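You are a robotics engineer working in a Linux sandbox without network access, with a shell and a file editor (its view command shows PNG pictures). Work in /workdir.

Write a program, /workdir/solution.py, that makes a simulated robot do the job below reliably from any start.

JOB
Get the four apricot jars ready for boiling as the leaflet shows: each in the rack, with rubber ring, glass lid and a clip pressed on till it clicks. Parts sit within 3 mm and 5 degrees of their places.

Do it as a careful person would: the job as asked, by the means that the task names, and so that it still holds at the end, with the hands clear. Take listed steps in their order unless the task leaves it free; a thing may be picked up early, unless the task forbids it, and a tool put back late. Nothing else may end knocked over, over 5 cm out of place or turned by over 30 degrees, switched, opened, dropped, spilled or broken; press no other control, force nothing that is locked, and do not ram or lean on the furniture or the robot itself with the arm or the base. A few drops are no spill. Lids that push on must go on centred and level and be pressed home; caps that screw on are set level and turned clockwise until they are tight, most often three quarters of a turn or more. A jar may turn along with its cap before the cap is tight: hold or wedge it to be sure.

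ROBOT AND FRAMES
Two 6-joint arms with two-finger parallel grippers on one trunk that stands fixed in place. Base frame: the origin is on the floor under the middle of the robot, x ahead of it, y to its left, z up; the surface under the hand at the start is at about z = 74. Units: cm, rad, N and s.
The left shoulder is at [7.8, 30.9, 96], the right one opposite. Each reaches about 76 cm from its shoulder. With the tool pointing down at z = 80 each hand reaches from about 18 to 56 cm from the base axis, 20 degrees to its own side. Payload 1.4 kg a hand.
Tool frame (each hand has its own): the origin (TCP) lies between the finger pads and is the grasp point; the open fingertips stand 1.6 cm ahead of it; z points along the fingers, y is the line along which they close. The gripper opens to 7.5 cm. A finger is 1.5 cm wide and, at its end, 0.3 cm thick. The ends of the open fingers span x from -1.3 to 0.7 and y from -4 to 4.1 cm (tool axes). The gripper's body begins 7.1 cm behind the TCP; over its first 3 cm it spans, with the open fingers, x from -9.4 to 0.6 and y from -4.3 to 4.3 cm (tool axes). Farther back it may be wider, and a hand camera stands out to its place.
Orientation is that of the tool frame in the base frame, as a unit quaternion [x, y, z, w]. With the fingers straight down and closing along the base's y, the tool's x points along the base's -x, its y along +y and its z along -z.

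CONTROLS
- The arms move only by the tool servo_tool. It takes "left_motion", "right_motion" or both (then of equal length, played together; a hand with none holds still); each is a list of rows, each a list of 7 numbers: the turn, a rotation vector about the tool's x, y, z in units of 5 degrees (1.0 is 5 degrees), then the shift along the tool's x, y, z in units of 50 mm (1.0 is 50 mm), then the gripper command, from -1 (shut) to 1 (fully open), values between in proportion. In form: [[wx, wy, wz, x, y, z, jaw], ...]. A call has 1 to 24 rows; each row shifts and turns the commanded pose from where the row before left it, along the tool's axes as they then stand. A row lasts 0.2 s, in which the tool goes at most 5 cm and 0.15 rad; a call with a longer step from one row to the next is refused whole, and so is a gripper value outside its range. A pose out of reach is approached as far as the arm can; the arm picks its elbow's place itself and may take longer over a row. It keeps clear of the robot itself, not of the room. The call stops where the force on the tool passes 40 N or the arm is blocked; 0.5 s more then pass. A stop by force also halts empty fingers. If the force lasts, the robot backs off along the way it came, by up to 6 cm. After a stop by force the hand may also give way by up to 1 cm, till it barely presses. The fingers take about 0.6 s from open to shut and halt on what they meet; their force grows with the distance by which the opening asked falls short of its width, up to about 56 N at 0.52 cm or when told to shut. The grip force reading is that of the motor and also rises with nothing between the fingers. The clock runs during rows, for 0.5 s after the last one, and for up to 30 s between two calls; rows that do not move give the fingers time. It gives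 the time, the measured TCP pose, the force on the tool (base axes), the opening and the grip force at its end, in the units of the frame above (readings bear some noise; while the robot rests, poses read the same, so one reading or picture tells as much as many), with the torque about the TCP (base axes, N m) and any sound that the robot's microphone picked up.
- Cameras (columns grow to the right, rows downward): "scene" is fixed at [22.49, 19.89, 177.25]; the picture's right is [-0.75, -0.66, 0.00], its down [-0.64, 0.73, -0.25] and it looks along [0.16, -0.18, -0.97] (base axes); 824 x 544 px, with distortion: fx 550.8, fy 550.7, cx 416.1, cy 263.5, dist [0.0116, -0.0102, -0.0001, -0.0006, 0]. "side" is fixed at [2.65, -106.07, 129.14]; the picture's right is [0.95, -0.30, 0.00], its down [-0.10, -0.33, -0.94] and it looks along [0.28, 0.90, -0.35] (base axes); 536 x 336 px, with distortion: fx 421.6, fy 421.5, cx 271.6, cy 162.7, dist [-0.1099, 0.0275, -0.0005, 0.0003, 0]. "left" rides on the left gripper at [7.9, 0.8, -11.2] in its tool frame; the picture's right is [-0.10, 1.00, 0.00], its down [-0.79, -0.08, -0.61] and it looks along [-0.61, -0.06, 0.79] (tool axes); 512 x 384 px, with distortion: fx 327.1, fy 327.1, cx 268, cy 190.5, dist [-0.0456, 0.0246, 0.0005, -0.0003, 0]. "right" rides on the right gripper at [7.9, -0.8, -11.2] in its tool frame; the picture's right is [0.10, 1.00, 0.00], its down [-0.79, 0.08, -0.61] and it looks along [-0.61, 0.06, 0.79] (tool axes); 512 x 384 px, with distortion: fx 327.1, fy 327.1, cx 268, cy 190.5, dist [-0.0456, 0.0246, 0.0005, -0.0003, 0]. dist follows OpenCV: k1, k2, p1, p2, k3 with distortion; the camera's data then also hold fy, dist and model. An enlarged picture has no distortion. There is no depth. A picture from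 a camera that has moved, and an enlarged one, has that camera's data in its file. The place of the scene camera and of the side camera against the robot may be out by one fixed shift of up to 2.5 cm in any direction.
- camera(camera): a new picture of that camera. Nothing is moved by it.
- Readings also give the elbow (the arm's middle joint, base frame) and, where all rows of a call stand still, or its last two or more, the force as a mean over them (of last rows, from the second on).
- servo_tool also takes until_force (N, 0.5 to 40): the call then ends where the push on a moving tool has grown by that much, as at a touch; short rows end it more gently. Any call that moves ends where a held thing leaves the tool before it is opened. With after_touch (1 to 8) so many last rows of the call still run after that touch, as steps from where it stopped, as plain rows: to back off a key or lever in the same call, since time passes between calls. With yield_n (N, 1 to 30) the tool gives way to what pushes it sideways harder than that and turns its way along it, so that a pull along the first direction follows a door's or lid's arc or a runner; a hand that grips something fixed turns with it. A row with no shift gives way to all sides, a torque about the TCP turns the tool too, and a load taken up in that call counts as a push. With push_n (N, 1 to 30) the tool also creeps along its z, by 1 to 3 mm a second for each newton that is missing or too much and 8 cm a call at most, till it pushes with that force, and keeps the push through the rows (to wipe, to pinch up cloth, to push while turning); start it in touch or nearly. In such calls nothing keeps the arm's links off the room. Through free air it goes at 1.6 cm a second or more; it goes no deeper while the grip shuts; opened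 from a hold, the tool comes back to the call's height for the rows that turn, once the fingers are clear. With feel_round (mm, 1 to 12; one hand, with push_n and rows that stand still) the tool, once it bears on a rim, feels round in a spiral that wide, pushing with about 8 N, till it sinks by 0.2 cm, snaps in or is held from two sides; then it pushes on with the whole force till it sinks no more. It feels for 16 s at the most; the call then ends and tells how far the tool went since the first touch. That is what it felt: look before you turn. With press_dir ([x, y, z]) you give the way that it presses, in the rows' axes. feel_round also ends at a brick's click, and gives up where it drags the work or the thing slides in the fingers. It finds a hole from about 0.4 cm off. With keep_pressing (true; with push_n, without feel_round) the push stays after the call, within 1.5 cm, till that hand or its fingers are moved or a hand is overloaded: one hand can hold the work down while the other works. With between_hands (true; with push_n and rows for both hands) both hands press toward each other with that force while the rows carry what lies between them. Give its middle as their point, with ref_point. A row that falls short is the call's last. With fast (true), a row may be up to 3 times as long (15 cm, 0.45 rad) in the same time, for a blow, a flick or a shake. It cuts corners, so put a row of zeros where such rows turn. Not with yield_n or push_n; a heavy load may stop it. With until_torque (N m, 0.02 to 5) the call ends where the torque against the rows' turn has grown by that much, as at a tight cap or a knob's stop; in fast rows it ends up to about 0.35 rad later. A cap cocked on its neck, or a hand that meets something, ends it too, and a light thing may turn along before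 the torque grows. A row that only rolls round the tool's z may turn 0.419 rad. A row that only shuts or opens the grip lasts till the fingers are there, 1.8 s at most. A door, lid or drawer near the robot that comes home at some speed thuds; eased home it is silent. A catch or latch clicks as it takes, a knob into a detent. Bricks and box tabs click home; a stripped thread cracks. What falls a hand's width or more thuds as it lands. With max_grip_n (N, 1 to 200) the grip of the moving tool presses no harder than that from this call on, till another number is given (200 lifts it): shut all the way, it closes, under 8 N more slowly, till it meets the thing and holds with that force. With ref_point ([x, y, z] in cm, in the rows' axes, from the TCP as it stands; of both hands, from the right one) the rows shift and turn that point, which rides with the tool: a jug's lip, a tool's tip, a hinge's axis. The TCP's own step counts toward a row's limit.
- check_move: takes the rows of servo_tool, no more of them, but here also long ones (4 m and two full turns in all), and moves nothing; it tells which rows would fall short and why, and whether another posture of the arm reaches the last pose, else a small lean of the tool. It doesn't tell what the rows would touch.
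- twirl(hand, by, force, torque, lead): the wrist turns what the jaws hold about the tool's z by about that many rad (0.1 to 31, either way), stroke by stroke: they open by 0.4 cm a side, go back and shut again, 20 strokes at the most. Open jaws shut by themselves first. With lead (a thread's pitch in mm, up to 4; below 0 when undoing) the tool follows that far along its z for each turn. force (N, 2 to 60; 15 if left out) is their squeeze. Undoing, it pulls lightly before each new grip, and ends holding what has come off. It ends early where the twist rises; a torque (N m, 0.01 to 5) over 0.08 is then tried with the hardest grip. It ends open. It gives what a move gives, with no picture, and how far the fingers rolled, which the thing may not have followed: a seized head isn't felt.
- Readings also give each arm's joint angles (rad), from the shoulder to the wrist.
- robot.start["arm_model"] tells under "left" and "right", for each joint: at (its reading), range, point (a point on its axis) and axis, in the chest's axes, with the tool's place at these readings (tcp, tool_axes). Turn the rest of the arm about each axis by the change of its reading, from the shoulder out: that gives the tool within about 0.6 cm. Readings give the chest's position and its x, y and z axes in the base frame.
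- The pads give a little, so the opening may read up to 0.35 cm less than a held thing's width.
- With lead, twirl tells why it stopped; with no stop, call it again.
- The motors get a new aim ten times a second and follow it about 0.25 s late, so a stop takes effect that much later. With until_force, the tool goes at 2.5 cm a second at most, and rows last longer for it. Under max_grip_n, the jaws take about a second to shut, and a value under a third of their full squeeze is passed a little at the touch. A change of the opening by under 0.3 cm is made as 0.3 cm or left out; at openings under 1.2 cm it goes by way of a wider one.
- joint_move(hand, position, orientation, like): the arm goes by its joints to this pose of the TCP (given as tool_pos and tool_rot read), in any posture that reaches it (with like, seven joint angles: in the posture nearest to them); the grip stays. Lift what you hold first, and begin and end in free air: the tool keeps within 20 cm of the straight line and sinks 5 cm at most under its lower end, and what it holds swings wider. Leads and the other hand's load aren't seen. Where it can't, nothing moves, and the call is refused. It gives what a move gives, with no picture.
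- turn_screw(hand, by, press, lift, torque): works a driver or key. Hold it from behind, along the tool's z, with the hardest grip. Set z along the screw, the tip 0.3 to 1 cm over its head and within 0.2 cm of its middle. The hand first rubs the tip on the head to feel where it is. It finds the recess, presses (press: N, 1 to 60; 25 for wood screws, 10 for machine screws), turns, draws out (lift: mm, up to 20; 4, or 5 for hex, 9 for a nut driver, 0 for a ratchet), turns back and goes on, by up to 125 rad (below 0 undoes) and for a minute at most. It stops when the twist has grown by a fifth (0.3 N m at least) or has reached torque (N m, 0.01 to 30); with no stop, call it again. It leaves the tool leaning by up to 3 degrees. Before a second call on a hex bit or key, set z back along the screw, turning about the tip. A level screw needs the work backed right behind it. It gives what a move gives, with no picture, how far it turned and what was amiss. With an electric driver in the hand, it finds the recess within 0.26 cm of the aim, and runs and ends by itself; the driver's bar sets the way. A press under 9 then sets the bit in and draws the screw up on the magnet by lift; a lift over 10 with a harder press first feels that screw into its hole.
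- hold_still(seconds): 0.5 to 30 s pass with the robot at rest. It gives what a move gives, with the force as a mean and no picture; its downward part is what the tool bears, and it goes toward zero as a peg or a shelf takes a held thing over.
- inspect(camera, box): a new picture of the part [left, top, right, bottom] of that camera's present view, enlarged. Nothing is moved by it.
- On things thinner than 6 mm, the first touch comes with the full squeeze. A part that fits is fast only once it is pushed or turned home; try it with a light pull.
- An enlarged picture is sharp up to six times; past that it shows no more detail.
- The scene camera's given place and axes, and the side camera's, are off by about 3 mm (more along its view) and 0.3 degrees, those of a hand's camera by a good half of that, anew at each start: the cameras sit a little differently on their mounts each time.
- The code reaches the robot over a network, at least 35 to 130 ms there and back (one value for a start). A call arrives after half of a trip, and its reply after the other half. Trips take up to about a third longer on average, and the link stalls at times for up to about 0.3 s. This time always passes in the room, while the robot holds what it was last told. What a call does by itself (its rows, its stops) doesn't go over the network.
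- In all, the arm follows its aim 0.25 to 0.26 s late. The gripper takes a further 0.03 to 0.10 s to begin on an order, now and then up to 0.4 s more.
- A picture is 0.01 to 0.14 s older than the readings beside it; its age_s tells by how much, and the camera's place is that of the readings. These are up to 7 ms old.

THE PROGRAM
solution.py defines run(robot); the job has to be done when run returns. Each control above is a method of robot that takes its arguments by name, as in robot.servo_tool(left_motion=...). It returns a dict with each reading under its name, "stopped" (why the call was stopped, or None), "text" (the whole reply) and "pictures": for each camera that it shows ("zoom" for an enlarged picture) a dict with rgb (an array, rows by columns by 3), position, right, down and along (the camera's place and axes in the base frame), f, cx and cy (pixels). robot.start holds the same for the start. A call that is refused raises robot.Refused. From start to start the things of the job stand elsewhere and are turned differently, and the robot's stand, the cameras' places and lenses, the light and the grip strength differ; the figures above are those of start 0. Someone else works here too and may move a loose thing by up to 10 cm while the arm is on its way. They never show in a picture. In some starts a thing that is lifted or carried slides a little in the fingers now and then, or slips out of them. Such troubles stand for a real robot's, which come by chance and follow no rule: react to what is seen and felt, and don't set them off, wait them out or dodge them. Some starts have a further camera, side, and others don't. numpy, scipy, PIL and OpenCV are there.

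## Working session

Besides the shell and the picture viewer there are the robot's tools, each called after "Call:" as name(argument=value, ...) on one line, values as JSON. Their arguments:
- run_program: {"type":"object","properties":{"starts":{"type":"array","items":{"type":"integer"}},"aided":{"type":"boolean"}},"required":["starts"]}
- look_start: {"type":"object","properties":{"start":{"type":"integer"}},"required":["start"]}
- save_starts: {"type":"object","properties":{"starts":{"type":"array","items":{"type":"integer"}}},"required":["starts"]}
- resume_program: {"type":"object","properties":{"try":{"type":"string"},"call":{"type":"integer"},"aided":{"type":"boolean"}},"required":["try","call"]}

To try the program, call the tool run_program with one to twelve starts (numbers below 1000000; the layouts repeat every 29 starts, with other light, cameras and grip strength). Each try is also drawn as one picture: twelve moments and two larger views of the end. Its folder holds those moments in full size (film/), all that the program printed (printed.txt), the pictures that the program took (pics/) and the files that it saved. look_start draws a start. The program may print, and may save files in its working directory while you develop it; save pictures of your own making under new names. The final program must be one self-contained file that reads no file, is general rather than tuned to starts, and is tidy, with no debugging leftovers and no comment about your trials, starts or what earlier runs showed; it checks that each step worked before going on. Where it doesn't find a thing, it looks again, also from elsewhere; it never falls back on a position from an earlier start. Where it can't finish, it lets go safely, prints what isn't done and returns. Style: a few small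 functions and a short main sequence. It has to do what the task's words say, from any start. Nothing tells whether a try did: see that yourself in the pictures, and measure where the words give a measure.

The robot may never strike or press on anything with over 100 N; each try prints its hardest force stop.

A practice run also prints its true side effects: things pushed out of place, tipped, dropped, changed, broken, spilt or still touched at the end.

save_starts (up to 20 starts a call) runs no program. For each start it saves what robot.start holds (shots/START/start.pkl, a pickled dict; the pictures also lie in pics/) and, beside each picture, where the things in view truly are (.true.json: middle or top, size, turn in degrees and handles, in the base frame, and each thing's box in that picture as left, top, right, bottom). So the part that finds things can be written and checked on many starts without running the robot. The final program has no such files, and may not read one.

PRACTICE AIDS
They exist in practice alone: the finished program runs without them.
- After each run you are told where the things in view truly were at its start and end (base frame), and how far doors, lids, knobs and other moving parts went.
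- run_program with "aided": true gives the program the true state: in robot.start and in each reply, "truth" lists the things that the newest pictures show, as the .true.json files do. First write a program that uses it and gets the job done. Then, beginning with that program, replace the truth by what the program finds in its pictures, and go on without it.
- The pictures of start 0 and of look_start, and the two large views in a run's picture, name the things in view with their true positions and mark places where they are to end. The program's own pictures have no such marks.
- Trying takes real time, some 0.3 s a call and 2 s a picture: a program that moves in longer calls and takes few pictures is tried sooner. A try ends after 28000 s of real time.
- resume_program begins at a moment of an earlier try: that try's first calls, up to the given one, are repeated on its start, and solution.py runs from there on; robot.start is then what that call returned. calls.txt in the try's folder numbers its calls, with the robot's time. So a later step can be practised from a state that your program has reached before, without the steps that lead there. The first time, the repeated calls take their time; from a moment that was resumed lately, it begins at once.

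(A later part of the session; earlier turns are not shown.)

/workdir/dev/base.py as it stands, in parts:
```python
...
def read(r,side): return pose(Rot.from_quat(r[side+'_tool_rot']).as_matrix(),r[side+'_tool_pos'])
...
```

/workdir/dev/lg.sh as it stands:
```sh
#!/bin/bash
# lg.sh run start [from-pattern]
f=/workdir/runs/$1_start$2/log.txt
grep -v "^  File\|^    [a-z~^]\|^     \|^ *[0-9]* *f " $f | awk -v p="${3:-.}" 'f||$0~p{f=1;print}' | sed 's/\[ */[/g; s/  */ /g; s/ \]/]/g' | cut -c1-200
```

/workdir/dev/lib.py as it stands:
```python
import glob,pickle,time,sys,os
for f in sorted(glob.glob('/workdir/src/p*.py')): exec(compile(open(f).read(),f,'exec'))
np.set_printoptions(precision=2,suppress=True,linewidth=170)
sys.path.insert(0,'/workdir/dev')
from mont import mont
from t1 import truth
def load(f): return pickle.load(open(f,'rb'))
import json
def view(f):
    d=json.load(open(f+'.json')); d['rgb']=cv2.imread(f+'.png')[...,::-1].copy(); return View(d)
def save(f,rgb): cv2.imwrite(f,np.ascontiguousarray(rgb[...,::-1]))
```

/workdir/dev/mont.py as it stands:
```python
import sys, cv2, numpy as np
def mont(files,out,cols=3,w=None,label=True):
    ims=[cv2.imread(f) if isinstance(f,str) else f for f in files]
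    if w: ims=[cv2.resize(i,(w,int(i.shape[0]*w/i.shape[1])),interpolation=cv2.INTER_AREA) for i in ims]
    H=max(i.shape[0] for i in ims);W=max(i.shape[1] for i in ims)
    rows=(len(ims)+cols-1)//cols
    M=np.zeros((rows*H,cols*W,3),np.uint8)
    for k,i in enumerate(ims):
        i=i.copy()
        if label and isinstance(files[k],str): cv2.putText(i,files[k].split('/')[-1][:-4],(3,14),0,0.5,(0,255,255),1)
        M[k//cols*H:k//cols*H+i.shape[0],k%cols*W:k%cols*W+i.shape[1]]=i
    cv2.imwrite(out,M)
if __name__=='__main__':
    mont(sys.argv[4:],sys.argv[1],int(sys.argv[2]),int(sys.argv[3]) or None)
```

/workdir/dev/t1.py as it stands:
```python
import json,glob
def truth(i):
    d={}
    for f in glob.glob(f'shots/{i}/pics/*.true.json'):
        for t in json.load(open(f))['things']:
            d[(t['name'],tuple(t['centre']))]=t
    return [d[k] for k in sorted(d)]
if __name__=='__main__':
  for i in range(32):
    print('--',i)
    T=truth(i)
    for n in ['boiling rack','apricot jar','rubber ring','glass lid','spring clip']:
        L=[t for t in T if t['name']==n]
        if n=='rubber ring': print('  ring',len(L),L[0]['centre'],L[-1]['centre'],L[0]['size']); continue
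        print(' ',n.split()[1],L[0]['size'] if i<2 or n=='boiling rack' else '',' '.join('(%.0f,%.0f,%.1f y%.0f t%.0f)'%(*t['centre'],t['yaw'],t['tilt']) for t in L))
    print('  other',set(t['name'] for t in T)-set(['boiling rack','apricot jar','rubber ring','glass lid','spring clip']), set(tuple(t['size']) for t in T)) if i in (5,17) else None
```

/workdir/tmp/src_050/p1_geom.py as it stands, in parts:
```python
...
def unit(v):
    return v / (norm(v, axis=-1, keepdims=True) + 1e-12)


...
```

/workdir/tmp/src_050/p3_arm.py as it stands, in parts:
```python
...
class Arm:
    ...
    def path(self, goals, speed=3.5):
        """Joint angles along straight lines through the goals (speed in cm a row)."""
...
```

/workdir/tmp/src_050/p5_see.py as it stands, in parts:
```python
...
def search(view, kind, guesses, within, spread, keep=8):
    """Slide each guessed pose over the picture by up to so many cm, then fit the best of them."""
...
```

```bash
cd /workdir; for s in 81 87 68 95 61 79 82; do echo "== $s"; grep -i "trouble\|missed\|askew\|leant\|STOP\|END\|SCAN\|SURVEY\|SOUND" runs/050_start$s/log.txt | grep -v " f \|snap" | tr -s ' ' | cut -c1-130 | head -30; done; tail -20 runs/050_start61/printed.txt
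```

```text
== 81
 25 SURVEY [('jar', 4, 0), ('ring', 4, 0), ('lid', 4, 0), ('clip', 4, 0)]
 287 TROUBLE/PRINT the left hand met something on its way down
 302 SURVEY [('jar', 0, 0), ('ring', 1, 0), ('lid', 4, 0), ('clip', 4, 0)]
 439 ASKEW lid
 634 TROUBLE/PRINT no clip can be taken
 642 SURVEY [('jar', 0, 0), ('ring', 0, 0), ('lid', 0, 0), ('clip', 1, 0)]
 643 TROUBLE/PRINT no clip can be taken
 647 SURVEY [('jar', 0, 0), ('ring', 0, 0), ('lid', 0, 0), ('clip', 1, 0)]
 648 TROUBLE/PRINT no clip can be taken
 652 SURVEY [('jar', 0, 0), ('ring', 0, 0), ('lid', 0, 0), ('clip', 1, 0)]
 653 TROUBLE/PRINT no clip can be taken
 657 SURVEY [('jar', 0, 0), ('ring', 0, 0), ('lid', 0, 0), ('clip', 1, 0)]
 658 TROUBLE/PRINT no clip can be taken
 662 SURVEY [('jar', 0, 0), ('ring', 0, 0), ('lid', 0, 0), ('clip', 1, 0)]
 663 TROUBLE/PRINT no clip can be taken
 667 SURVEY [('jar', 0, 0), ('ring', 0, 0), ('lid', 0, 0), ('clip', 1, 0)]
 668 TROUBLE/PRINT no clip can be taken
 672 SURVEY [('jar', 0, 0), ('ring', 0, 0), ('lid', 0, 0), ('clip', 1, 0)]
 673 TROUBLE/PRINT no clip can be taken
 677 SURVEY [('jar', 0, 0), ('ring', 0, 0), ('lid', 0, 0), ('clip', 1, 0)]
 678 TROUBLE/PRINT no clip can be taken
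 682 SURVEY [('jar', 0, 0), ('ring', 0, 0), ('lid', 0, 0), ('clip', 1, 0)]
 683 TROUBLE/PRINT no clip can be taken
 687 SURVEY [('jar', 0, 0), ('ring', 0, 0), ('lid', 0, 0), ('clip', 1, 0)]
 688 TROUBLE/PRINT no clip can be taken
 692 SURVEY [('jar', 0, 0), ('ring', 0, 0), ('lid', 0, 0), ('clip', 1, 0)]
 693 TROUBLE/PRINT no clip can be taken
 693 END t 1256 cpu 230 wall 2660
 693 END t 1256 cpu 230 wall 2660
== 87
 25 SURVEY [('jar', 4, 0), ('ring', 4, 0), ('lid', 4, 0), ('clip', 4, 0)]
 272 ASKEW ring
 318 ASKEW ring
 563 MISSED width 0.0 F [-1.9, -1.0, 0.0]
 565 TROUBLE/PRINT the fingers missed a clip
 575 SURVEY [('jar', 0, 0), ('ring', 0, 0), ('lid', 0, 0), ('clip', 3, 0)]
 840 TROUBLE/PRINT all four jars are ready
 840 END t 1424 cpu 193 wall 2868
== 68
 25 SURVEY [('jar', 4, 0), ('ring', 4, 0), ('lid', 4, 0), ('clip', 4, 0)]
 209 ASKEW ring
 261 ASKEW ring
 522 TROUBLE/PRINT the seat for a clip is not where it was
 539 SURVEY [('jar', 0, 0), ('ring', 0, 0), ('lid', 1, 0), ('clip', 4, 0)]
 633 STOP stopped in row 3 (right hand): the arm was blocked; the commanded pose is now the measured one
 654 STOP stopped in row 3 (right hand): the arm was blocked; the commanded pose is now the measured one
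 674 STOP stopped in row 3 (right hand): the arm was blocked; the commanded pose is now the measured one
 694 STOP stopped in row 3 (right hand): the arm was blocked; the commanded pose is now the measured one
 713 SURVEY [('jar', 0, 0), ('ring', 0, 0), ('lid', 0, 0), ('clip', 4, 0)]
 765 STOP stopped in row 3 (right hand): the arm was blocked; the commanded pose is now the measured one
 790 STOP stopped in row 3 (right hand): the arm was blocked; the commanded pose is now the measured one
 809 STOP stopped in row 3 (right hand): the arm was blocked; the commanded pose is now the measured one
 817 TROUBLE/PRINT the right hand cannot reach [60.7 -0.4 83.6]
 834 SURVEY [('jar', 0, 0), ('ring', 0, 0), ('lid', 0, 0), ('clip', 4, 0)]
 896 STOP stopped in row 3 (right hand): the arm was blocked; the commanded pose is now the measured one
 920 STOP stopped in row 3 (right hand): the arm was blocked; the commanded pose is now the measured one
 941 STOP stopped in row 3 (right hand): the arm was blocked; the commanded pose is now the measured one
 960 STOP stopped in row 3 (right hand): the arm was blocked; the commanded pose is now the measured one
 980 SURVEY [('jar', 0, 0), ('ring', 0, 0), ('lid', 0, 0), ('clip', 4, 0)]
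1061 STOP stopped in row 3 (right hand): the arm was blocked; the commanded pose is now the measured one
1083 STOP stopped in row 3 (right hand): the arm was blocked; the commanded pose is now the measured one
1102 STOP stopped in row 3 (right hand): the arm was blocked; the commanded pose is now the measured one
1126 STOP stopped in row 3 (right hand): the arm was blocked; the commanded pose is now the measured one
1154 SURVEY [('jar', 0, 0), ('ring', 0, 0), ('lid', 0, 0), ('clip', 3, 1)]
1160 SCAN left [21. 20. 95.] [('jar', 0, 0), ('ring', 0, 0), ('lid', 0, 0), ('clip', 4, 0)]
1248 STOP stopped in row 3 (right hand): the arm was blocked; the commanded pose is now the measured one
1340 STOP stopped in row 3 (left hand): the arm was blocked; the commanded pose is now the measured one
1362 STOP stopped in row 3 (left hand): the arm was blocked; the commanded pose is now the measured one
1575 TROUBLE/PRINT all four jars are ready
== 95
 25 SURVEY [('jar', 4, 0), ('ring', 4, 0), ('lid', 4, 0), ('clip', 4, 0)]
 208 ASKEW ring
 315 ASKEW ring
 527 STOP stopped in row 3 (left hand): the arm was blocked; the commanded pose is now the measured one
 618 TROUBLE/PRINT a clip is not where it was seen
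 628 SURVEY [('jar', 0, 0), ('ring', 0, 0), ('lid', 0, 0), ('clip', 2, 0)]
 743 TROUBLE/PRINT all four jars are ready
 743 END t 1283 cpu 184 wall 2777
== 61
 28 SURVEY [('jar', 4, 0), ('ring', 4, 0), ('lid', 4, 0), ('clip', 4, 0)]
== 79
 28 SURVEY [('jar', 4, 0), ('ring', 4, 0), ('lid', 4, 0), ('clip', 4, 0)]
 694 TROUBLE/PRINT all four jars are ready
 694 END t 1161 cpu 193 wall 2569
== 82
 25 SURVEY [('jar', 4, 0), ('ring', 4, 0), ('lid', 4, 0), ('clip', 4, 0)]
 251 ASKEW ring
 342 ASKEW ring
 385 ASKEW lid
 406 TROUBLE/PRINT the seat for a lid is not where it was
 427 SURVEY [('jar', 0, 0), ('ring', 1, 0), ('lid', 4, 0), ('clip', 4, 0)]
 447 TROUBLE/PRINT a ring is not where it was seen
 464 SURVEY [('jar', 0, 0), ('ring', 1, 0), ('lid', 4, 0), ('clip', 4, 0)]
 465 TROUBLE/PRINT no ring can be taken
 478 SURVEY [('jar', 0, 0), ('ring', 1, 0), ('lid', 4, 0), ('clip', 4, 0)]
 479 TROUBLE/PRINT no ring can be taken
 492 SURVEY [('jar', 0, 0), ('ring', 1, 0), ('lid', 4, 0), ('clip', 4, 0)]
 493 TROUBLE/PRINT no ring can be taken
 506 SURVEY [('jar', 0, 0), ('ring', 1, 0), ('lid', 4, 0), ('clip', 4, 0)]
 507 TROUBLE/PRINT no ring can be taken
 520 SURVEY [('jar', 0, 0), ('ring', 1, 0), ('lid', 4, 0), ('clip', 4, 0)]
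 521 TROUBLE/PRINT no ring can be taken
 534 SURVEY [('jar', 0, 0), ('ring', 1, 0), ('lid', 4, 0), ('clip', 4, 0)]
 535 TROUBLE/PRINT no ring can be taken
 548 SURVEY [('jar', 0, 0), ('ring', 1, 0), ('lid', 4, 0), ('clip', 4, 0)]
 549 TROUBLE/PRINT no ring can be taken
 562 SURVEY [('jar', 0, 0), ('ring', 1, 0), ('lid', 4, 0), ('clip', 4, 0)]
 563 TROUBLE/PRINT no ring can be taken
 576 SURVEY [('jar', 0, 0), ('ring', 1, 0), ('lid', 4, 0), ('clip', 4, 0)]
 577 TROUBLE/PRINT no ring can be taken
 590 SURVEY [('jar', 0, 0), ('ring', 1, 0), ('lid', 4, 0), ('clip', 4, 0)]
 591 TROUBLE/PRINT no ring can be taken
 604 SURVEY [('jar', 0, 0), ('ring', 1, 0), ('lid', 4, 0), ('clip', 4, 0)]
 605 TROUBLE/PRINT not done: [('ring', 2), ('lid', 2), ('lid', 3), ('lid', 0), ('lid', 1), ('clip', 2), ('clip', 3), ('clip', 0), 
 605 END t 953 cpu 242 wall 2231
```

```bash
cd /workdir; dmesg 2>/dev/null | grep -i "oom\|killed" | tail -3 | cut -c1-220; ls runs/050_start61; tail -4 runs/050_start61/log.txt | cut -c1-200; tail -3 runs/050_start61/calls.txt | cut -c1-200; free -m; dev/lg.sh 050 82 | sed -n '/^ *2[0-9][0-9] PLAN ring/,/^ *465/p' | cut -c1-150 | tail -75
```

```text
calls.txt
film
film.png
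log.txt
ov
pics
printed.txt
solution.py
  12   id ring False s0.07 [ 15.63 -50.15  75.77] tilt 14
  28 SURVEY [('jar', 4, 0), ('ring', 4, 0), ('lid', 4, 0), ('clip', 4, 0)]
  29      f travel  n9 want [-605. -183.  194.  -16.    3.   -9.] short [ -1.  -4. -10.   4.  -1.   3.] p [10.   59.88 99.62] cmd [ -6.  17. -29.  19. -15.  -9.] F [-0.9, -3.0, -1.6]
  30 fingers left 0.81 [0.   0.05 0.09]
30 30.0 s inspect
31 35.7 s servo_tool
32 69.0 s servo_tool
               total        used        free      shared  buff/cache   available
Mem:            3984         307        3751          13          97        3676
Swap:              0           0           0
 214 see approach ring s0.80 d [-0.32 0.18 -0.24] r0 tilt 1.3 err [-0.49 0.54 -0.18] T 0 
 220 lowered miss [0. 0.06 0.03] [0.4 -0.3 -0.2] F [-0.9, -1.9, 0.2]
 227 see open_gap ring s0.76 d [0.08 -0.31 0.08] r2 tilt 1.3 err [-0.51 0.53 -0.1] T 0 
 234 lowered miss [-0.12 0.01 -0.28] [0.2 -0.4 0.1] F [-1.1, -0.4, 0.3]
 235 hold left 0.51 miss [-0.05 -0.06 -0.3]
 238 load ring #0 s0.63 (0.63) w0.53 d [-0.29 -0.1 -0.14] r [-1. -1. -0.] tilt 6.6 err [0.16 0.21 -0.08] T 6
 239 see true_seat jar s0.64 d [0.4 0.35 0.1] r3 tilt 1.7 err [0.27 0.28 0.1] T 0 
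 239 seat d [0.16 0.34 0.1]
 248 lowered miss [0.05 0.02 -0.09] [-0.3 -0.6 0.1] F [-1.7, 0.1, 0.4]
 251 see install ring s0.78 d [0.01 -0.25 0.5] r10 tilt 10.1 err [0.15 -0.17 0.15] T 9 
 251 ASKEW ring
 251 PLAN ring 3 left [48.3 18.4 83.2] tilt 10 yaw -13 lean 26 r9.8 to [48.1 18.3 82.6] yaw 4 lean 20 t 458 cpu 154
 254 see approach ring s0.73 d [-0.32 0.38 -0.39] r4 tilt 9.2 err [-0.17 0.2 -0.23] T 9 
 260 lowered miss [-0.06 0.04 0.05] [0.8 -0.5 0.1] F [-0.7, 0.0, 0.1]
 267 see open_gap ring s0.72 d [0.07 -0.38 -0.54] r9 tilt 0.3 err [-0.1 0.12 -0.27] T 0 
 267 PLAN ring 0 left [32.1 42.9 75.9] tilt 2 yaw 12 lean 14 r9.5 to [37. 9.6 82.6] yaw -37 lean 14 t 480 cpu 155
 270 see approach ring s0.80 d [-0.49 -0.07 -0.28] r2 tilt 0.9 err [-0.58 0.24 -0.24] T 0 
 276 lowered miss [-0.02 -0.05 -0.06] [-0.1 -0.1 -0.1] F [-0.9, -0.7, 0.3]
 283 see open_gap ring s0.75 d [0.01 -0.03 0.08] r0 tilt 1.2 err [-0.66 0.51 -0.16] T 0 
 288 lowered miss [0.13 0.12 -0.08] [1. 0.3 -0.1] F [-0.2, 0.3, 1.2]
 289 hold left 0.53 miss [-0.03 -0.05 -0.12]
 292 load ring #0 s0.61 (0.61) w0.53 d [-0.14 -0.09 0.04] r [-0. -1. -0.] tilt 7.4 err [0.25 -0.07 -0.02] T 7
 293 see true_seat jar s0.61 d [0.5 -0.16 0.13] r2 tilt 1.7 err [0.31 -0.21 0.13] T 0 
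 293 seat d [0.3 -0. 0.12]
 301 lowered miss [-0.11 0.06 -0.07] [0.2 -0.4 -0.] F [-0.2, -0.6, 0.6]
 304 see install ring s0.67 d [0.03 -0.26 0.04] r3 tilt 0.9 err [0.14 -0.39 0.22] T 0 
 304 DONE ring true off [0.1 0. 3.4] tilt 0 yaw 
 304 PLAN ring 1 left [24.3 42.9 76.] tilt 2 yaw -258 lean 22 r9.4 to [38.2 19.5 82.6] yaw -22 lean 20 t 537 cpu 157
 309 see approach ring s0.73 d [-0.99 0.11 -0.23] r2 tilt 2.9 err [-1.09 0.38 -0.15] T 0 
 314 lowered miss [-0.01 -0.03 -0.] [-0.5 0.2 -0.1] F [-0.7, 0.1, 0.4]
 321 see open_gap ring s0.65 d [0.59 0.31 0.16] r4 tilt 2.1 err [-0.6 0.69 0.02] T 0 
 326 lowered miss [-0.18 -0.09 -0.13] [-1.1 0.1 -0.] F [0.4, 0.6, -0.5]
 327 hold left 0.55 miss [0.04 0.03 -0.09]
 331 load ring #0 s0.57 (0.57) w0.55 d [-0.12 -0.08 0.01] r [-2. -1. -1.] tilt 7.1 err [0.09 0.11 -0.18] T 7
 332 see true_seat jar s0.54 d [0.43 0.15 -0.09] r4 tilt 1.3 err [0.2 0.05 -0.1] T 0 
 332 seat d [0.23 0.18 -0.1]
 339 lowered miss [0.02 -0.08 -0.18] [-0.5 0.1 -0.3] F [-1.3, 1.1, 2.6]
 342 see install ring s0.71 d [0.03 0.06 0.58] r12 tilt 11.8 err [0.14 -0.17 -0.07] T 11 
 342 ASKEW ring
 342 PLAN ring 1 left [38.5 19.8 83.] tilt 12 yaw -13 lean 28 r9.7 to [38.2 19.5 82.6] yaw -24 lean 20 t 601 cpu 159
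 345 see approach ring s0.68 d [-0.4 0.29 -0.39] r1 tilt 11.4 err [-0.26 0.12 -0.46] T 11 
 349 lowered miss [-0.03 -0.04 0.04] [0.6 -0.3 0.] F [-0.9, 0.2, 0.4]
 356 see open_gap ring s0.64 d [0.33 -0.63 -0.35] r11 tilt 0.3 err [0.07 0.08 -0.21] T 0 
 356 PLAN lid 2 left [32.3 -5.8 76.2] tilt 1 yaw -47 lean 19 r9.8 to [46.9 8.3 83.3] yaw -22 lean 20 t 621 cpu 163
 359 see approach lid s0.57 d [-0.03 -0.57 -0.55] r3 tilt 2.2 err [0.02 -0.31 0.13] T 0 
 364 see pick lid s0.54 d [0.05 -0.08 0.09] r1 tilt 1.9 err [0.07 -0.4 0.22] T 0 
 370 lowered miss [0.09 0.11 -0.03] [-0.8 -0.3 0.1] F [-0.5, 0.9, 0.5]
 371 hold left 5.73 miss [0.03 0.08 -0.06]
 374 load lid #0 s0.49 (0.49) w5.73 d [-0.04 -0.01 -0.03] r [-0. 1. -0.] tilt 3.9 err [0.13 -0.05 -0.03] T 4
 375 see true_seat ring s0.72 d [0.29 0. 0.07] r1 tilt 0.7 err [0.22 -0.09 0.12] T 0 
 375 seat d [0.29 0. 0.07]
 382 lowered miss [-0.21 0.05 -0.38] [1.1 0.3 -0.] F [-0.5, -0.2, 0.9]
 385 see install lid s0.49 d [0.23 0.01 0.29] r8 tilt 7.3 err [0.05 0.03 0.07] T 7 
 385 ASKEW lid
 385 PLAN lid 2 left [47.4 8.4 83.8] tilt 7 yaw -39 lean 13 r9.7 to [46.9 8.3 83.3] yaw -37 lean 20 t 667 cpu 165
 388 see approach lid s0.57 d [0.24 -0.14 0.] r2 tilt 5.5 err [0.29 -0.11 0.07] T 7 
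 392 see pick lid s0.50 d [-0.31 0.09 -0.16] r4 tilt 6.8 err [-0.02 -0.02 -0.1] T 7 
 401 lowered miss [-0.01 -0.1 0.05] [1.5 -0.6 0.] F [-2.0, 1.0, 0.3]
 402 hold left 5.71 miss [-0.14 -0.03 0.02]
 405 load lid #0 s0.49 (0.49) w5.71 d [-0.03 0. -0.07] r [1. -0. -3.] tilt 6.1 err [-0.1 0.2 0.] T 6
 406 see true_seat ring s0.79 d [0.41 0.68 0.62] r14 tilt 14.4 err [-0.06 0.09 0.07] T 14 
 406 TROUBLE/PRINT the seat for a lid is not where it was
 409 load lid #0 s0.46 (0.46) w5.69 d [0.01 0. -0.03] r [-1. 0. -3.] tilt 13.4 err [-0.03 0.3 -0.11] T 13
 418 rack [42.56 13.93 74.9] -7.2 [0.65 -0.57 0.]
 427 SURVEY [('jar', 0, 0), ('ring', 1, 0), ('lid', 4, 0), ('clip', 4, 0)]
 428 PLAN ring 2 left [47.3 8.9 83.1] tilt 14 yaw -12 lean 15 r9.8 to [46.9 8.3 82.6] yaw -18 lean 14 t 734 cpu 171
 432 see approach ring s0.71 d [-0.03 0.04 -0.1] r2 tilt 14.3 err [-0.08 0.04 -0.07] T 14 
 439 lowered miss [-0.02 -0. 0.05] [-1.1 -0.8 -0.] F [-1.4, 0.9, -0.4]
 447 see open_gap ring s0.11 d [-0.55 -0.4 -0.26] r5 tilt 9.3 NONE
 447 TROUBLE/PRINT a ring is not where it was seen
 454 rack [42.56 13.93 74.9] -7.2 [0.65 -0.57 0.]
 455 id ring False s0.16 [46.32 9.27 83.28] tilt 19
 464 id ring True s0.67 [50.94 13.35 76.64] tilt 27 err [-0.11 0.12 0.34] 153
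 464 SURVEY [('jar', 0, 0), ('ring', 1, 0), ('lid', 4, 0), ('clip', 4, 0)]
 465 PLAN none ring
```

```bash
cd /workdir; cat > tmp/a.py <<'E'
from lib import *
import re
for d in sorted(glob.glob('runs/04[3-9]_*')+glob.glob('runs/05*')):
    if not os.path.exists(d+'/log.txt'): continue
    fs=sorted(glob.glob(d+'/dump/*_approach_ring.pkl')+glob.glob(d+'/dump/*_open_gap_ring.pkl')+glob.glob(d+'/dump/*_install_lid.pkl')+glob.glob(d+'/dump/*_install_ring.pkl'))
    for a,b in zip(fs,fs[1:]+[None]):
        A=load(a); T=A['found']; tilt=np.arccos(T[2,2])/DEG
        if T[2,3]<80 or tilt<4.5: continue
        tr=A['truth']; k='lid' if 'lid' in a else 'ring'
        th=min([t for t in tr if k in t['name']],key=lambda t:norm(np.array(t['centre'])+A['off']-T[:3,3]),default=None); jars=[t for t in tr if 'jar' in t['name']]
        if not jars or th is None: continue
        j=min(jars,key=lambda t:norm((np.array(t['centre'])-th['centre'])[:2])); disp=(np.array(th['centre'])-j['centre'])
        low=unit(T[:2,2]); s='%s %s %s tilt %.0f(%.0f) disp low %.2f side %.2f z %.1f'%(d[5:],os.path.basename(a)[:4],k,tilt,th['tilt'],disp[:2]@low,disp[0]*low[1]-disp[1]*low[0],disp[2])
        if 'approach' in a and b and 'open_gap' in b:
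            B=load(b); y=B['tool'][:3,1]; side=(B['tool'][:3,3]-B['guess'][:3,3])@y; push=unit(y[:2]*np.sign(side))
            print(s,'push vs ideal %.0f'%(np.arccos(np.clip(-push@low,-1,1))/DEG),'-> tilt %.0f'%(np.arccos(B['found'][2,2])/DEG))
        elif k=='lid': print(s)
E
dev/py tmp/a.py; dev/py dev/mont.py tmp/o.png 3 460 runs/050_start82/ov/0385*.jpg runs/050_start82/ov/0406*.jpg runs/050_start82/ov/0432*.jpg runs/050_start82/ov/0447*.jpg runs/050_start82/ov/0464*.jpg
```

```text
043_start13 0321 ring tilt 8(8) disp low 0.14 side -0.04 z 3.9 push vs ideal 42 -> tilt 0
043_start15 0249 ring tilt 8(8) disp low 0.13 side -0.06 z 3.9 push vs ideal 25 -> tilt 0
043_start15 0305 ring tilt 9(9) disp low 0.19 side -0.05 z 3.9 push vs ideal 177 -> tilt 10
043_start19 0363 ring tilt 9(10) disp low 0.22 side -0.02 z 3.9 push vs ideal 58 -> tilt 1
043_start19 0452 ring tilt 10(10) disp low 0.10 side -0.10 z 3.9 push vs ideal 11 -> tilt 1
043_start19 0603 lid tilt 16(15) disp low 1.10 side -0.05 z 4.4
043_start23 0248 ring tilt 11(11) disp low 0.20 side 0.10 z 4.0 push vs ideal 115 -> tilt 0
043_start23 0458 lid tilt 12(0) disp low 0.02 side -0.10 z 4.2
043_start4 0216 ring tilt 10(10) disp low 0.10 side 0.03 z 3.9 push vs ideal 63 -> tilt 0
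043_start4 0311 ring tilt 12(11) disp low 0.22 side -0.01 z 4.0 push vs ideal 52 -> tilt 1
043_start4 0368 ring tilt 12(12) disp low 0.30 side -0.05 z 4.0 push vs ideal 179 -> tilt 14
043_start8 0502 ring tilt 12(11) disp low 0.32 side 0.01 z 4.0 push vs ideal 144 -> tilt 11
043_start9 0217 ring tilt 12(11) disp low 0.36 side 0.04 z 4.0 push vs ideal 141 -> tilt 11
043_start9 0456 lid tilt 13(12) disp low 0.80 side 0.00 z 4.4
049_start52 0341 ring tilt 9(9) disp low 0.10 side 0.02 z 3.9 push vs ideal 157 -> tilt 0
049_start52 0647 lid tilt 9(0) disp low 0.04 side 0.09 z 4.2
049_start56 0200 ring tilt 8(9) disp low 0.20 side -0.04 z 3.9 push vs ideal 92 -> tilt 0
049_start60 0241 ring tilt 9(9) disp low 0.08 side -0.06 z 3.9 push vs ideal 24 -> tilt 0
049_start60 0327 ring tilt 9(9) disp low 0.12 side 0.08 z 3.9 push vs ideal 1 -> tilt 0
049_start62 0274 ring tilt 10(9) disp low 0.14 side 0.02 z 3.9 push vs ideal 36 -> tilt 0
049_start62 0326 ring tilt 10(10) disp low 0.22 side -0.05 z 3.9 push vs ideal 151 -> tilt 10
049_start66 0278 ring tilt 13(12) disp low 0.29 side 0.06 z 4.0 push vs ideal 65 -> tilt 0
049_start66 0365 ring tilt 10(10) disp low 0.09 side -0.03 z 4.0 push vs ideal 93 -> tilt 0
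050_start68 0212 ring tilt 11(10) disp low 0.22 side 0.04 z 3.9 push vs ideal 51 -> tilt 0
050_start68 0264 ring tilt 10(9) disp low 0.10 side 0.02 z 3.9 push vs ideal 68 -> tilt 0
050_start81 0439 lid tilt 10(0) disp low 0.00 side -0.00 z 4.2
050_start82 0254 ring tilt 9(9) disp low 0.19 side 0.05 z 3.9 push vs ideal 32 -> tilt 0
050_start82 0345 ring tilt 11(11) disp low 0.29 side 0.07 z 4.0 push vs ideal 28 -> tilt 0
050_start82 0385 lid tilt 7(7) disp low 0.41 side -0.03 z 4.5
050_start82 0432 ring tilt 14(14) disp low 0.64 side 0.05 z 4.0 push vs ideal 158 -> tilt 9
050_start87 0275 ring tilt 9(9) disp low 0.14 side -0.03 z 3.9 push vs ideal 47 -> tilt 1
050_start87 0321 ring tilt 13(13) disp low 0.42 side 0.02 z 4.0 push vs ideal 63 -> tilt 0
050_start95 0318 ring tilt 9(9) disp low 0.10 side 0.02 z 3.9 push vs ideal 15 -> tilt 0
```

View /workdir/tmp/o.png

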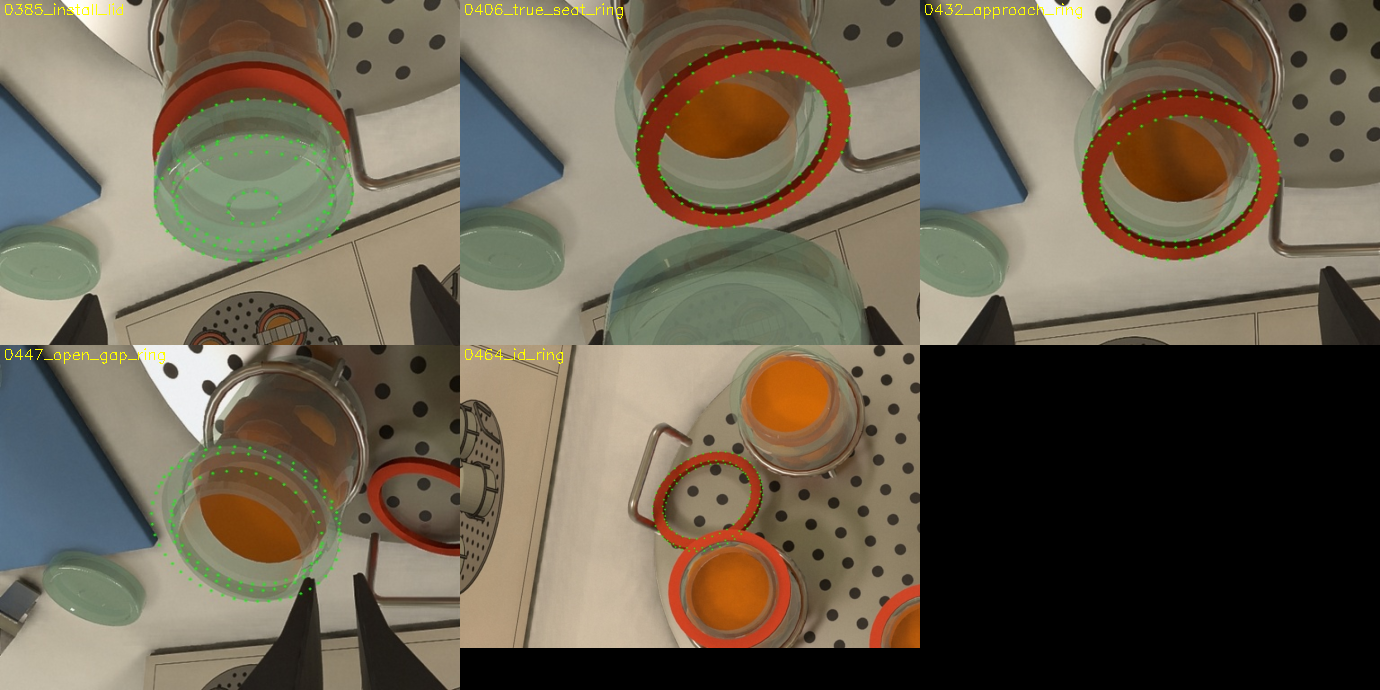

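```bash
cd /workdir; dev/lg.sh 050 68 | sed -n '/^ *5[4-9][0-9] PLAN clip/,/^ *713/p' | cut -c1-140 | head -90
```

```text
 543 PLAN clip 0 right [34. -28. 75.6] tilt 92 yaw -99 lean 7 r4.4 t 891 cpu 182
 547 see approach clip s0.47 d [-0.07 -0.22 -0.24] r3 tilt 91.1 
 552 see pick clip s0.41 d [0.04 0.07 -0.03] r0 tilt 91.4 
 557 lowered miss [-0.03 -0.04 0.03] [-1.3 0.4 -0.1] F [1.3, 1.5, 0.0]
 558 hold right 0.78 miss [-0.04 -0.04 0.03]
 560 load clip #0 s0.43 (0.43) w0.78 d [0.13 -0.34 -0.27] r [1. 2. 0.] tilt 90.5
 560 handover [33.01 5.97 99.32] yaw -191 lean 91 take lean 0.52
 563 load clip #0 s0.37 (0.37) w0.74 d [-0.01 -0.02 0.02] r [-0. 0. -0.] tilt 0.8
 568 see hand_over clip s0.51 d [-0.25 -0.2 -0.27] r0 tilt 1.0 
 574 see hand_over clip s0.46 d [-0.01 0.16 0.09] r1 tilt 1.6 
 577 lowered miss [0.04 -0.05 0.01] [-1.1 -0.8 -0.1] F [-2.1, 1.5, -0.2]
 578 hold left 6.55 miss [0.05 -0.05 0.02]
 584 load clip #0 s0.42 (0.42) w6.55 d [0.06 -0.03 0.01] r [-0. -1. 1.] tilt 3.3
 590 lowered miss [-0.04 0.04 -0.32] [-0.3 1.3 -0.1] F [0.1, 0.2, -0.2]
 592 PLAN clip 0 right [42.5 -7. 76.] tilt 0 yaw -0 lean 43 r6.9 to [60.9 -0.4 84.] yaw 4 lean 43 t 982 cpu 184
 597 see approach clip s0.31 d [0.12 0.17 0.22] r1 tilt 0.5 
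 603 see pick clip s0.29 d [-0.02 0.14 0.07] r3 tilt 2.4 
 613 lowered miss [-0.07 -0.07 -0.04] [0.1 0.7 -0.] F [-0.1, 0.5, -1.4]
 614 hold right 6.55 miss [-0.06 -0.06 -0.03]
 617 load clip #0 s0.23 (0.23) w6.55 d [-0.06 0. -0.29] r [1. -1. 1.] tilt 4.1
 618 see true_seat lid s0.38 d [-0.25 -0.25 -0.13] r1 tilt 1.0 err [-0.12 -0.1 -0.13] T 0 
 618 seat d [-0.25 -0.25 -0.13]
 622 load clip #0 s0.24 (0.24) w6.55 d [0.11 -0.01 -0.12] r [2. 1. 2.] tilt 0.8
 623 see true_seat lid s0.38 d [-0.15 -0.11 0.01] r2 tilt 0.3 err [-0.02 0.04 0.01] T 0 
 623 seat d [-0.15 -0.11 0.01]
 628 slip True [-0.01 -0.02 -0.54] [0.9 0.7 -0.] F [-2.4, -0.5, -0.1]
 630 bear 5 [-0.13 0.03 -0.22] [-0.2, 0.1, 3.5]
 631 bear 8 [-0.13 0.09 -0.3] [1.7, 1.2, 8.7]
 632 bear 11 [-0.17 0.07 -0.42] [-2.3, -1.5, 9.7]
 633 STOP stopped in row 3 (right hand): the arm was blocked; the commanded pose is now the measured one
 633 bear 14 [0.01 0.17 -0.11] [0.3, 0.9, 1.6]
 634 bear 0 [0.03 0.18 -0.06] [0.7, 0.6, 0.9]
 642 load clip #0 s0.26 (0.26) w6.55 d [-0.05 -0. 0.08] r [-1. -0. -1.] tilt 2.8
 643 see true_seat lid s0.38 d [-0.1 -0.13 0.12] r2 tilt 0.5 err [0.03 0.03 0.12] T 0 
 643 seat d [-0.1 -0.13 0.12]
 649 slip True [0.03 0.04 -0.46] [-0.3 0.7 0.3] F [-0.6, 1.3, -0.4]
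 651 bear 5 [-0.09 0.12 -0.05] [0.6, -0.1, 4.5]
 652 bear 8 [-0.12 0.09 -0.24] [-1.0, -0.3, 8.0]
 653 bear 11 [-0.2 0.04 -0.41] [-0.2, -0.3, 10.0]
 654 STOP stopped in row 3 (right hand): the arm was blocked; the commanded pose is now the measured one
 654 bear 14 [0.01 0.14 -0.14] [0.1, 0.9, 1.6]
 655 bear 0 [0.06 0.04 -0.07] [2.6, 2.1, 2.1]
 660 load clip #0 s0.24 (0.24) w6.55 d [-0. 0.01 -0.01] r [0. 0. 0.] tilt 2.5
 661 see true_seat lid s0.38 d [-0.01 -0.14 0.01] r2 tilt 0.5 err [0.03 0.11 0.01] T 0 
 661 seat d [-0.01 -0.14 0.01]
 669 slip True [0. 0.01 -0.2] [0.5 0.4 0.1] F [-4.6, -2.1, 0.2]
 671 bear 5 [-0.12 0.02 -0.09] [-0.5, 0.6, 4.6]
 672 bear 8 [-0.07 0.07 -0.2] [-0.6, 0.1, 8.9]
 673 bear 11 [-0.11 0.07 -0.3] [-2.0, -0.5, 10.3]
 674 STOP stopped in row 3 (right hand): the arm was blocked; the commanded pose is now the measured one
 674 bear 14 [0.05 0.15 0.01] [-0.3, -0.7, 1.1]
 675 bear 0 [0.1 0.14 0.06] [-0.8, -0.8, 1.6]
 682 load clip #0 s0.25 (0.25) w6.55 d [0.03 -0.01 -0.02] r [0. -0. 0.] tilt 2.0
 683 see true_seat lid s0.37 d [0.03 -0.14 0.08] r2 tilt 0.5 err [-0.04 0.02 0.08] T 0 
 683 seat d [0.03 -0.14 0.08]
 689 slip True [-0.05 -0.04 -0.05] [-0.2 -0.1 -0.] F [-3.0, -1.5, 1.2]
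 691 bear 5 [-0.1 -0.03 -0.03] [3.1, 1.4, 4.8]
 692 bear 8 [-0.01 -0.04 -0.17] [0.0, 1.1, 9.2]
 693 bear 11 [-0.07 -0.05 -0.27] [-1.2, 1.2, 10.6]
 694 STOP stopped in row 3 (right hand): the arm was blocked; the commanded pose is now the measured one
 694 bear 14 [0.13 0.04 0.06] [0.6, 0.7, 2.5]
 695 bear 0 [0.18 0. 0.08] [-2.5, -0.8, -0.3]
 697 TROUBLE/PRINT a clip did not snap on
 700 load clip #0 s0.25 (0.25) w6.55 d [-0.05 0.01 0.03] r [0. 1. -0.] tilt 6.3
 708 rack [55.57 4.27 74.9] 93.9 [-1.94 0.46 0.]
 709 id clip False s0.15 [59.95 -2.39 83.72] tilt 6
 712 id clip True s0.27 [37.59 -1.88 75.34] tilt 75 err [0.04 0.13 0.39] 90
 713 SURVEY [('jar', 0, 0), ('ring', 0, 0), ('lid', 0, 0), ('clip', 4, 0)]
```

```bash
cd /workdir; cat > tmp/a.py <<'E'
import glob,re
for d in sorted(glob.glob('runs/04[3-9]_*')+glob.glob('runs/05*')):
    try: L=open(d+'/log.txt').read().split('\n')
    except: continue
    out=[]; last=None; snap=False; stop=False; side='L'; fz=0
    for l in L:
        if ' hold right' in l: side='R'
        if ' hold left' in l: side='L'
        if 'SOUND' in l and 'snap' in l: snap=True
        if 'STOP' in l: stop=True
        if ' slip True' in l: snap=stop=False; last=0; fz=0
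        m=re.search(r'bear (\d+) .*\[([^\]]*)\]$',l)
        if m and last is not None:
            f=int(m.group(1))
            if snap or stop or f<last: out.append('%s%d%s(%.0f)'%(side,max(f,last),'s' if snap else 'B' if stop else '-',fz)); last=None
            else: last=f; fz=float(m.group(2).split(',')[2])
    if out: print(d[5:],' '.join(out))
E
dev/py tmp/a.py; grep -n "bear\|STOP" runs/050_start68/log.txt | sed -n '/124[0-9] /,$p' | tr -s ' ' | cut -c1-110 | head -50
```

```text
049_start52 L20s(16) L17s(13) L29-(25) L29-(23) L29-(25) L14s(10)
049_start56 L20s(16) L14s(10) L23s(18) L14s(10)
049_start60 R14s(9) L20s(16) L20s(16) L14s(10)
049_start62 L17s(14) L17s(12) L20s(17) L29-(25) L17s(13)
049_start66 L29B(24) L17s(13)
050_start68 R14B(10) R14B(10) R14B(10) R14B(11) R14B(9) R17B(14) R14B(10) R14B(9) R14B(10) R14B(12) R17B(14) R14B(9) R14B(10) R14B(10) R17B(12) R14s(11) L26B(23) L26s(21) L20s(16) L29-(25) L20s(15)
050_start79 L17s(13) L23s(20) L17s(12) L20s(16)
050_start81 L17s(11) L20s(14) L23s(17)
050_start87 L20s(16) L17s(16) L20s(17) L14s(13)
050_start95 L29B(26) L20s(16) L17s(11) L20s(16) L20s(16)
1242:1245 bear 5 [-0.05 -0.11 -0.07] [-1.1, -0.8, 3.8]
1243:1246 bear 8 [-0.12 -0.08 -0.19] [-1.4, -0.7, 6.2]
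1244:1247 bear 11 [-0.17 -0.11 -0.39] [-0.2, 1.1, 11.3]
1246:1248 STOP stopped in row 3 (right hand): the arm was blocked; the commanded pose is now the measured one
1247:1248 bear 14 [ 0.12 -0.25 -0.11] [0.9, 0.8, 1.5]
1248:1249 bear 0 [ 0.16 -0.2 -0.07] [-3.8, -2.4, -0.4]
1329:1333 bear 5 [-0.03 -0.1 -0.08] [-0.7, 0.1, 4.8]
1330:1334 bear 8 [-0.08 -0.17 -0.18] [-0.3, 0.8, 6.6]
1331:1335 bear 11 [-0.06 -0.11 -0.3 ] [3.0, -2.4, 13.2]
1332:1336 bear 14 [-0.14 -0.05 -0.46] [-5.5, 1.4, 12.3]
1333:1337 bear 17 [-0.21 -0.01 -0.62] [-3.8, -0.3, 15.7]
1334:1338 bear 20 [-0.25 -0.02 -0.77] [-0.7, -0.5, 18.8]
1335:1339 bear 23 [-0.29 0.03 -0.96] [-1.2, -0.9, 22.6]
1336:1340 STOP stopped in row 3 (left hand): the arm was blocked; the commanded pose is now the measured one
1337:1340 bear 26 [ 0.06 -0.09 -0.07] [-3.6, 0.3, 3.4]
1338:1341 bear 0 [-0.03 -0.07 0. ] [-5.5, 2.5, 0.8]
1353:1355 bear 5 [-0.05 -0.15 -0.08] [1.0, -0.9, 3.7]
1354:1356 bear 8 [-0.01 -0.06 -0.17] [2.0, -2.0, 11.3]
1355:1357 bear 11 [-0.07 -0.02 -0.33] [-2.9, 0.0, 10.6]
1356:1358 bear 14 [-0.08 -0.03 -0.44] [0.9, -1.7, 13.9]
1357:1359 bear 17 [-0.19 -0.04 -0.58] [0.4, -0.8, 16.7]
1358:1360 bear 20 [-0.22 0. -0.7 ] [-1.6, 0.0, 19.0]
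1359:1361 bear 23 [-0.22 -0.02 -0.8 ] [-4.2, 1.2, 21.1]
1361:1362 STOP stopped in row 3 (left hand): the arm was blocked; the commanded pose is now the measured one
1362:1362 bear 26 [ 0.21 -0.13 -0.08] [-2.9, 0.4, 4.2]
1363:1363 bear 0 [ 0.23 -0.1 0.01] [-5.8, 3.0, 0.0]
1448:1451 bear 5 [-0.01 0.17 -0.1 ] [-1.3, 0.5, 4.2]
1449:1452 bear 8 [-0.08 0.14 -0.19] [-1.9, 2.2, 6.8]
1450:1453 bear 11 [-0.13 0.08 -0.27] [-1.3, 1.2, 10.5]
1451:1454 bear 14 [-0.2 0.05 -0.38] [-1.1, 0.4, 14.0]
1452:1455 bear 17 [-0.27 0.06 -0.51] [0.5, 0.0, 16.4]
1454:1456 bear 20 [-0.33 0.25 -0.75] [0.4, 0.0, 20.3]
1455:1457 bear 12 [ 0.01 0.15 -0.04] [-4.4, 4.0, -0.7]
1540:1545 bear 5 [-0.07 -0.04 -0.1 ] [-0.7, 0.9, 3.7]
1541:1546 bear 8 [-0.21 -0.04 -0.36] [-1.4, 1.4, 7.1]
1542:1547 bear 11 [-0.22 -0.02 -0.44] [-0.9, 0.5, 9.2]
1543:1548 bear 14 [-0.26 -0.03 -0.51] [0.3, -0.6, 13.5]
1544:1549 bear 17 [-0.3 -0.07 -0.6 ] [-2.4, 0.7, 15.4]
1545:1550 bear 20 [-0.39 -0.05 -0.7 ] [-1.0, 1.0, 18.7]
1546:1551 bear 23 [-0.57 -0.04 -0.9 ] [0.0, 1.2, 20.6]
1547:1552 bear 26 [-0.61 0.05 -1.03] [0.0, 0.0, 24.6]
1548:1553 bear 29 [-0.73 0.13 -1.54] [-0.8, 0.3, 25.4]
1549:1554 bear 17 [-0.04 -0.09 -0.16] [0.5, -0.3, 2.9]
1560:1563 bear 5 [-0.09 -0. -0.16] [1.7, -0.7, 5.4]
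1561:1564 bear 8 [-0.12 0.02 -0.26] [-0.6, 0.6, 6.8]
1562:1565 bear 11 [-0.21 -0.08 -0.36] [-2.4, 1.1, 9.8]
1563:1566 bear 14 [-0.24 -0.06 -0.46] [-0.3, -0.2, 12.1]
1564:1567 bear 17 [-0.32 -0.01 -0.55] [-1.4, 1.0, 14.7]
1566:1568 bear 20 [-0.33 0.07 -0.73] [-0.8, -0.9, 18.9]
1567:1569 bear 12 [-0. 0.03 -0.15] [-0.7, -0.1, 1.3]
```

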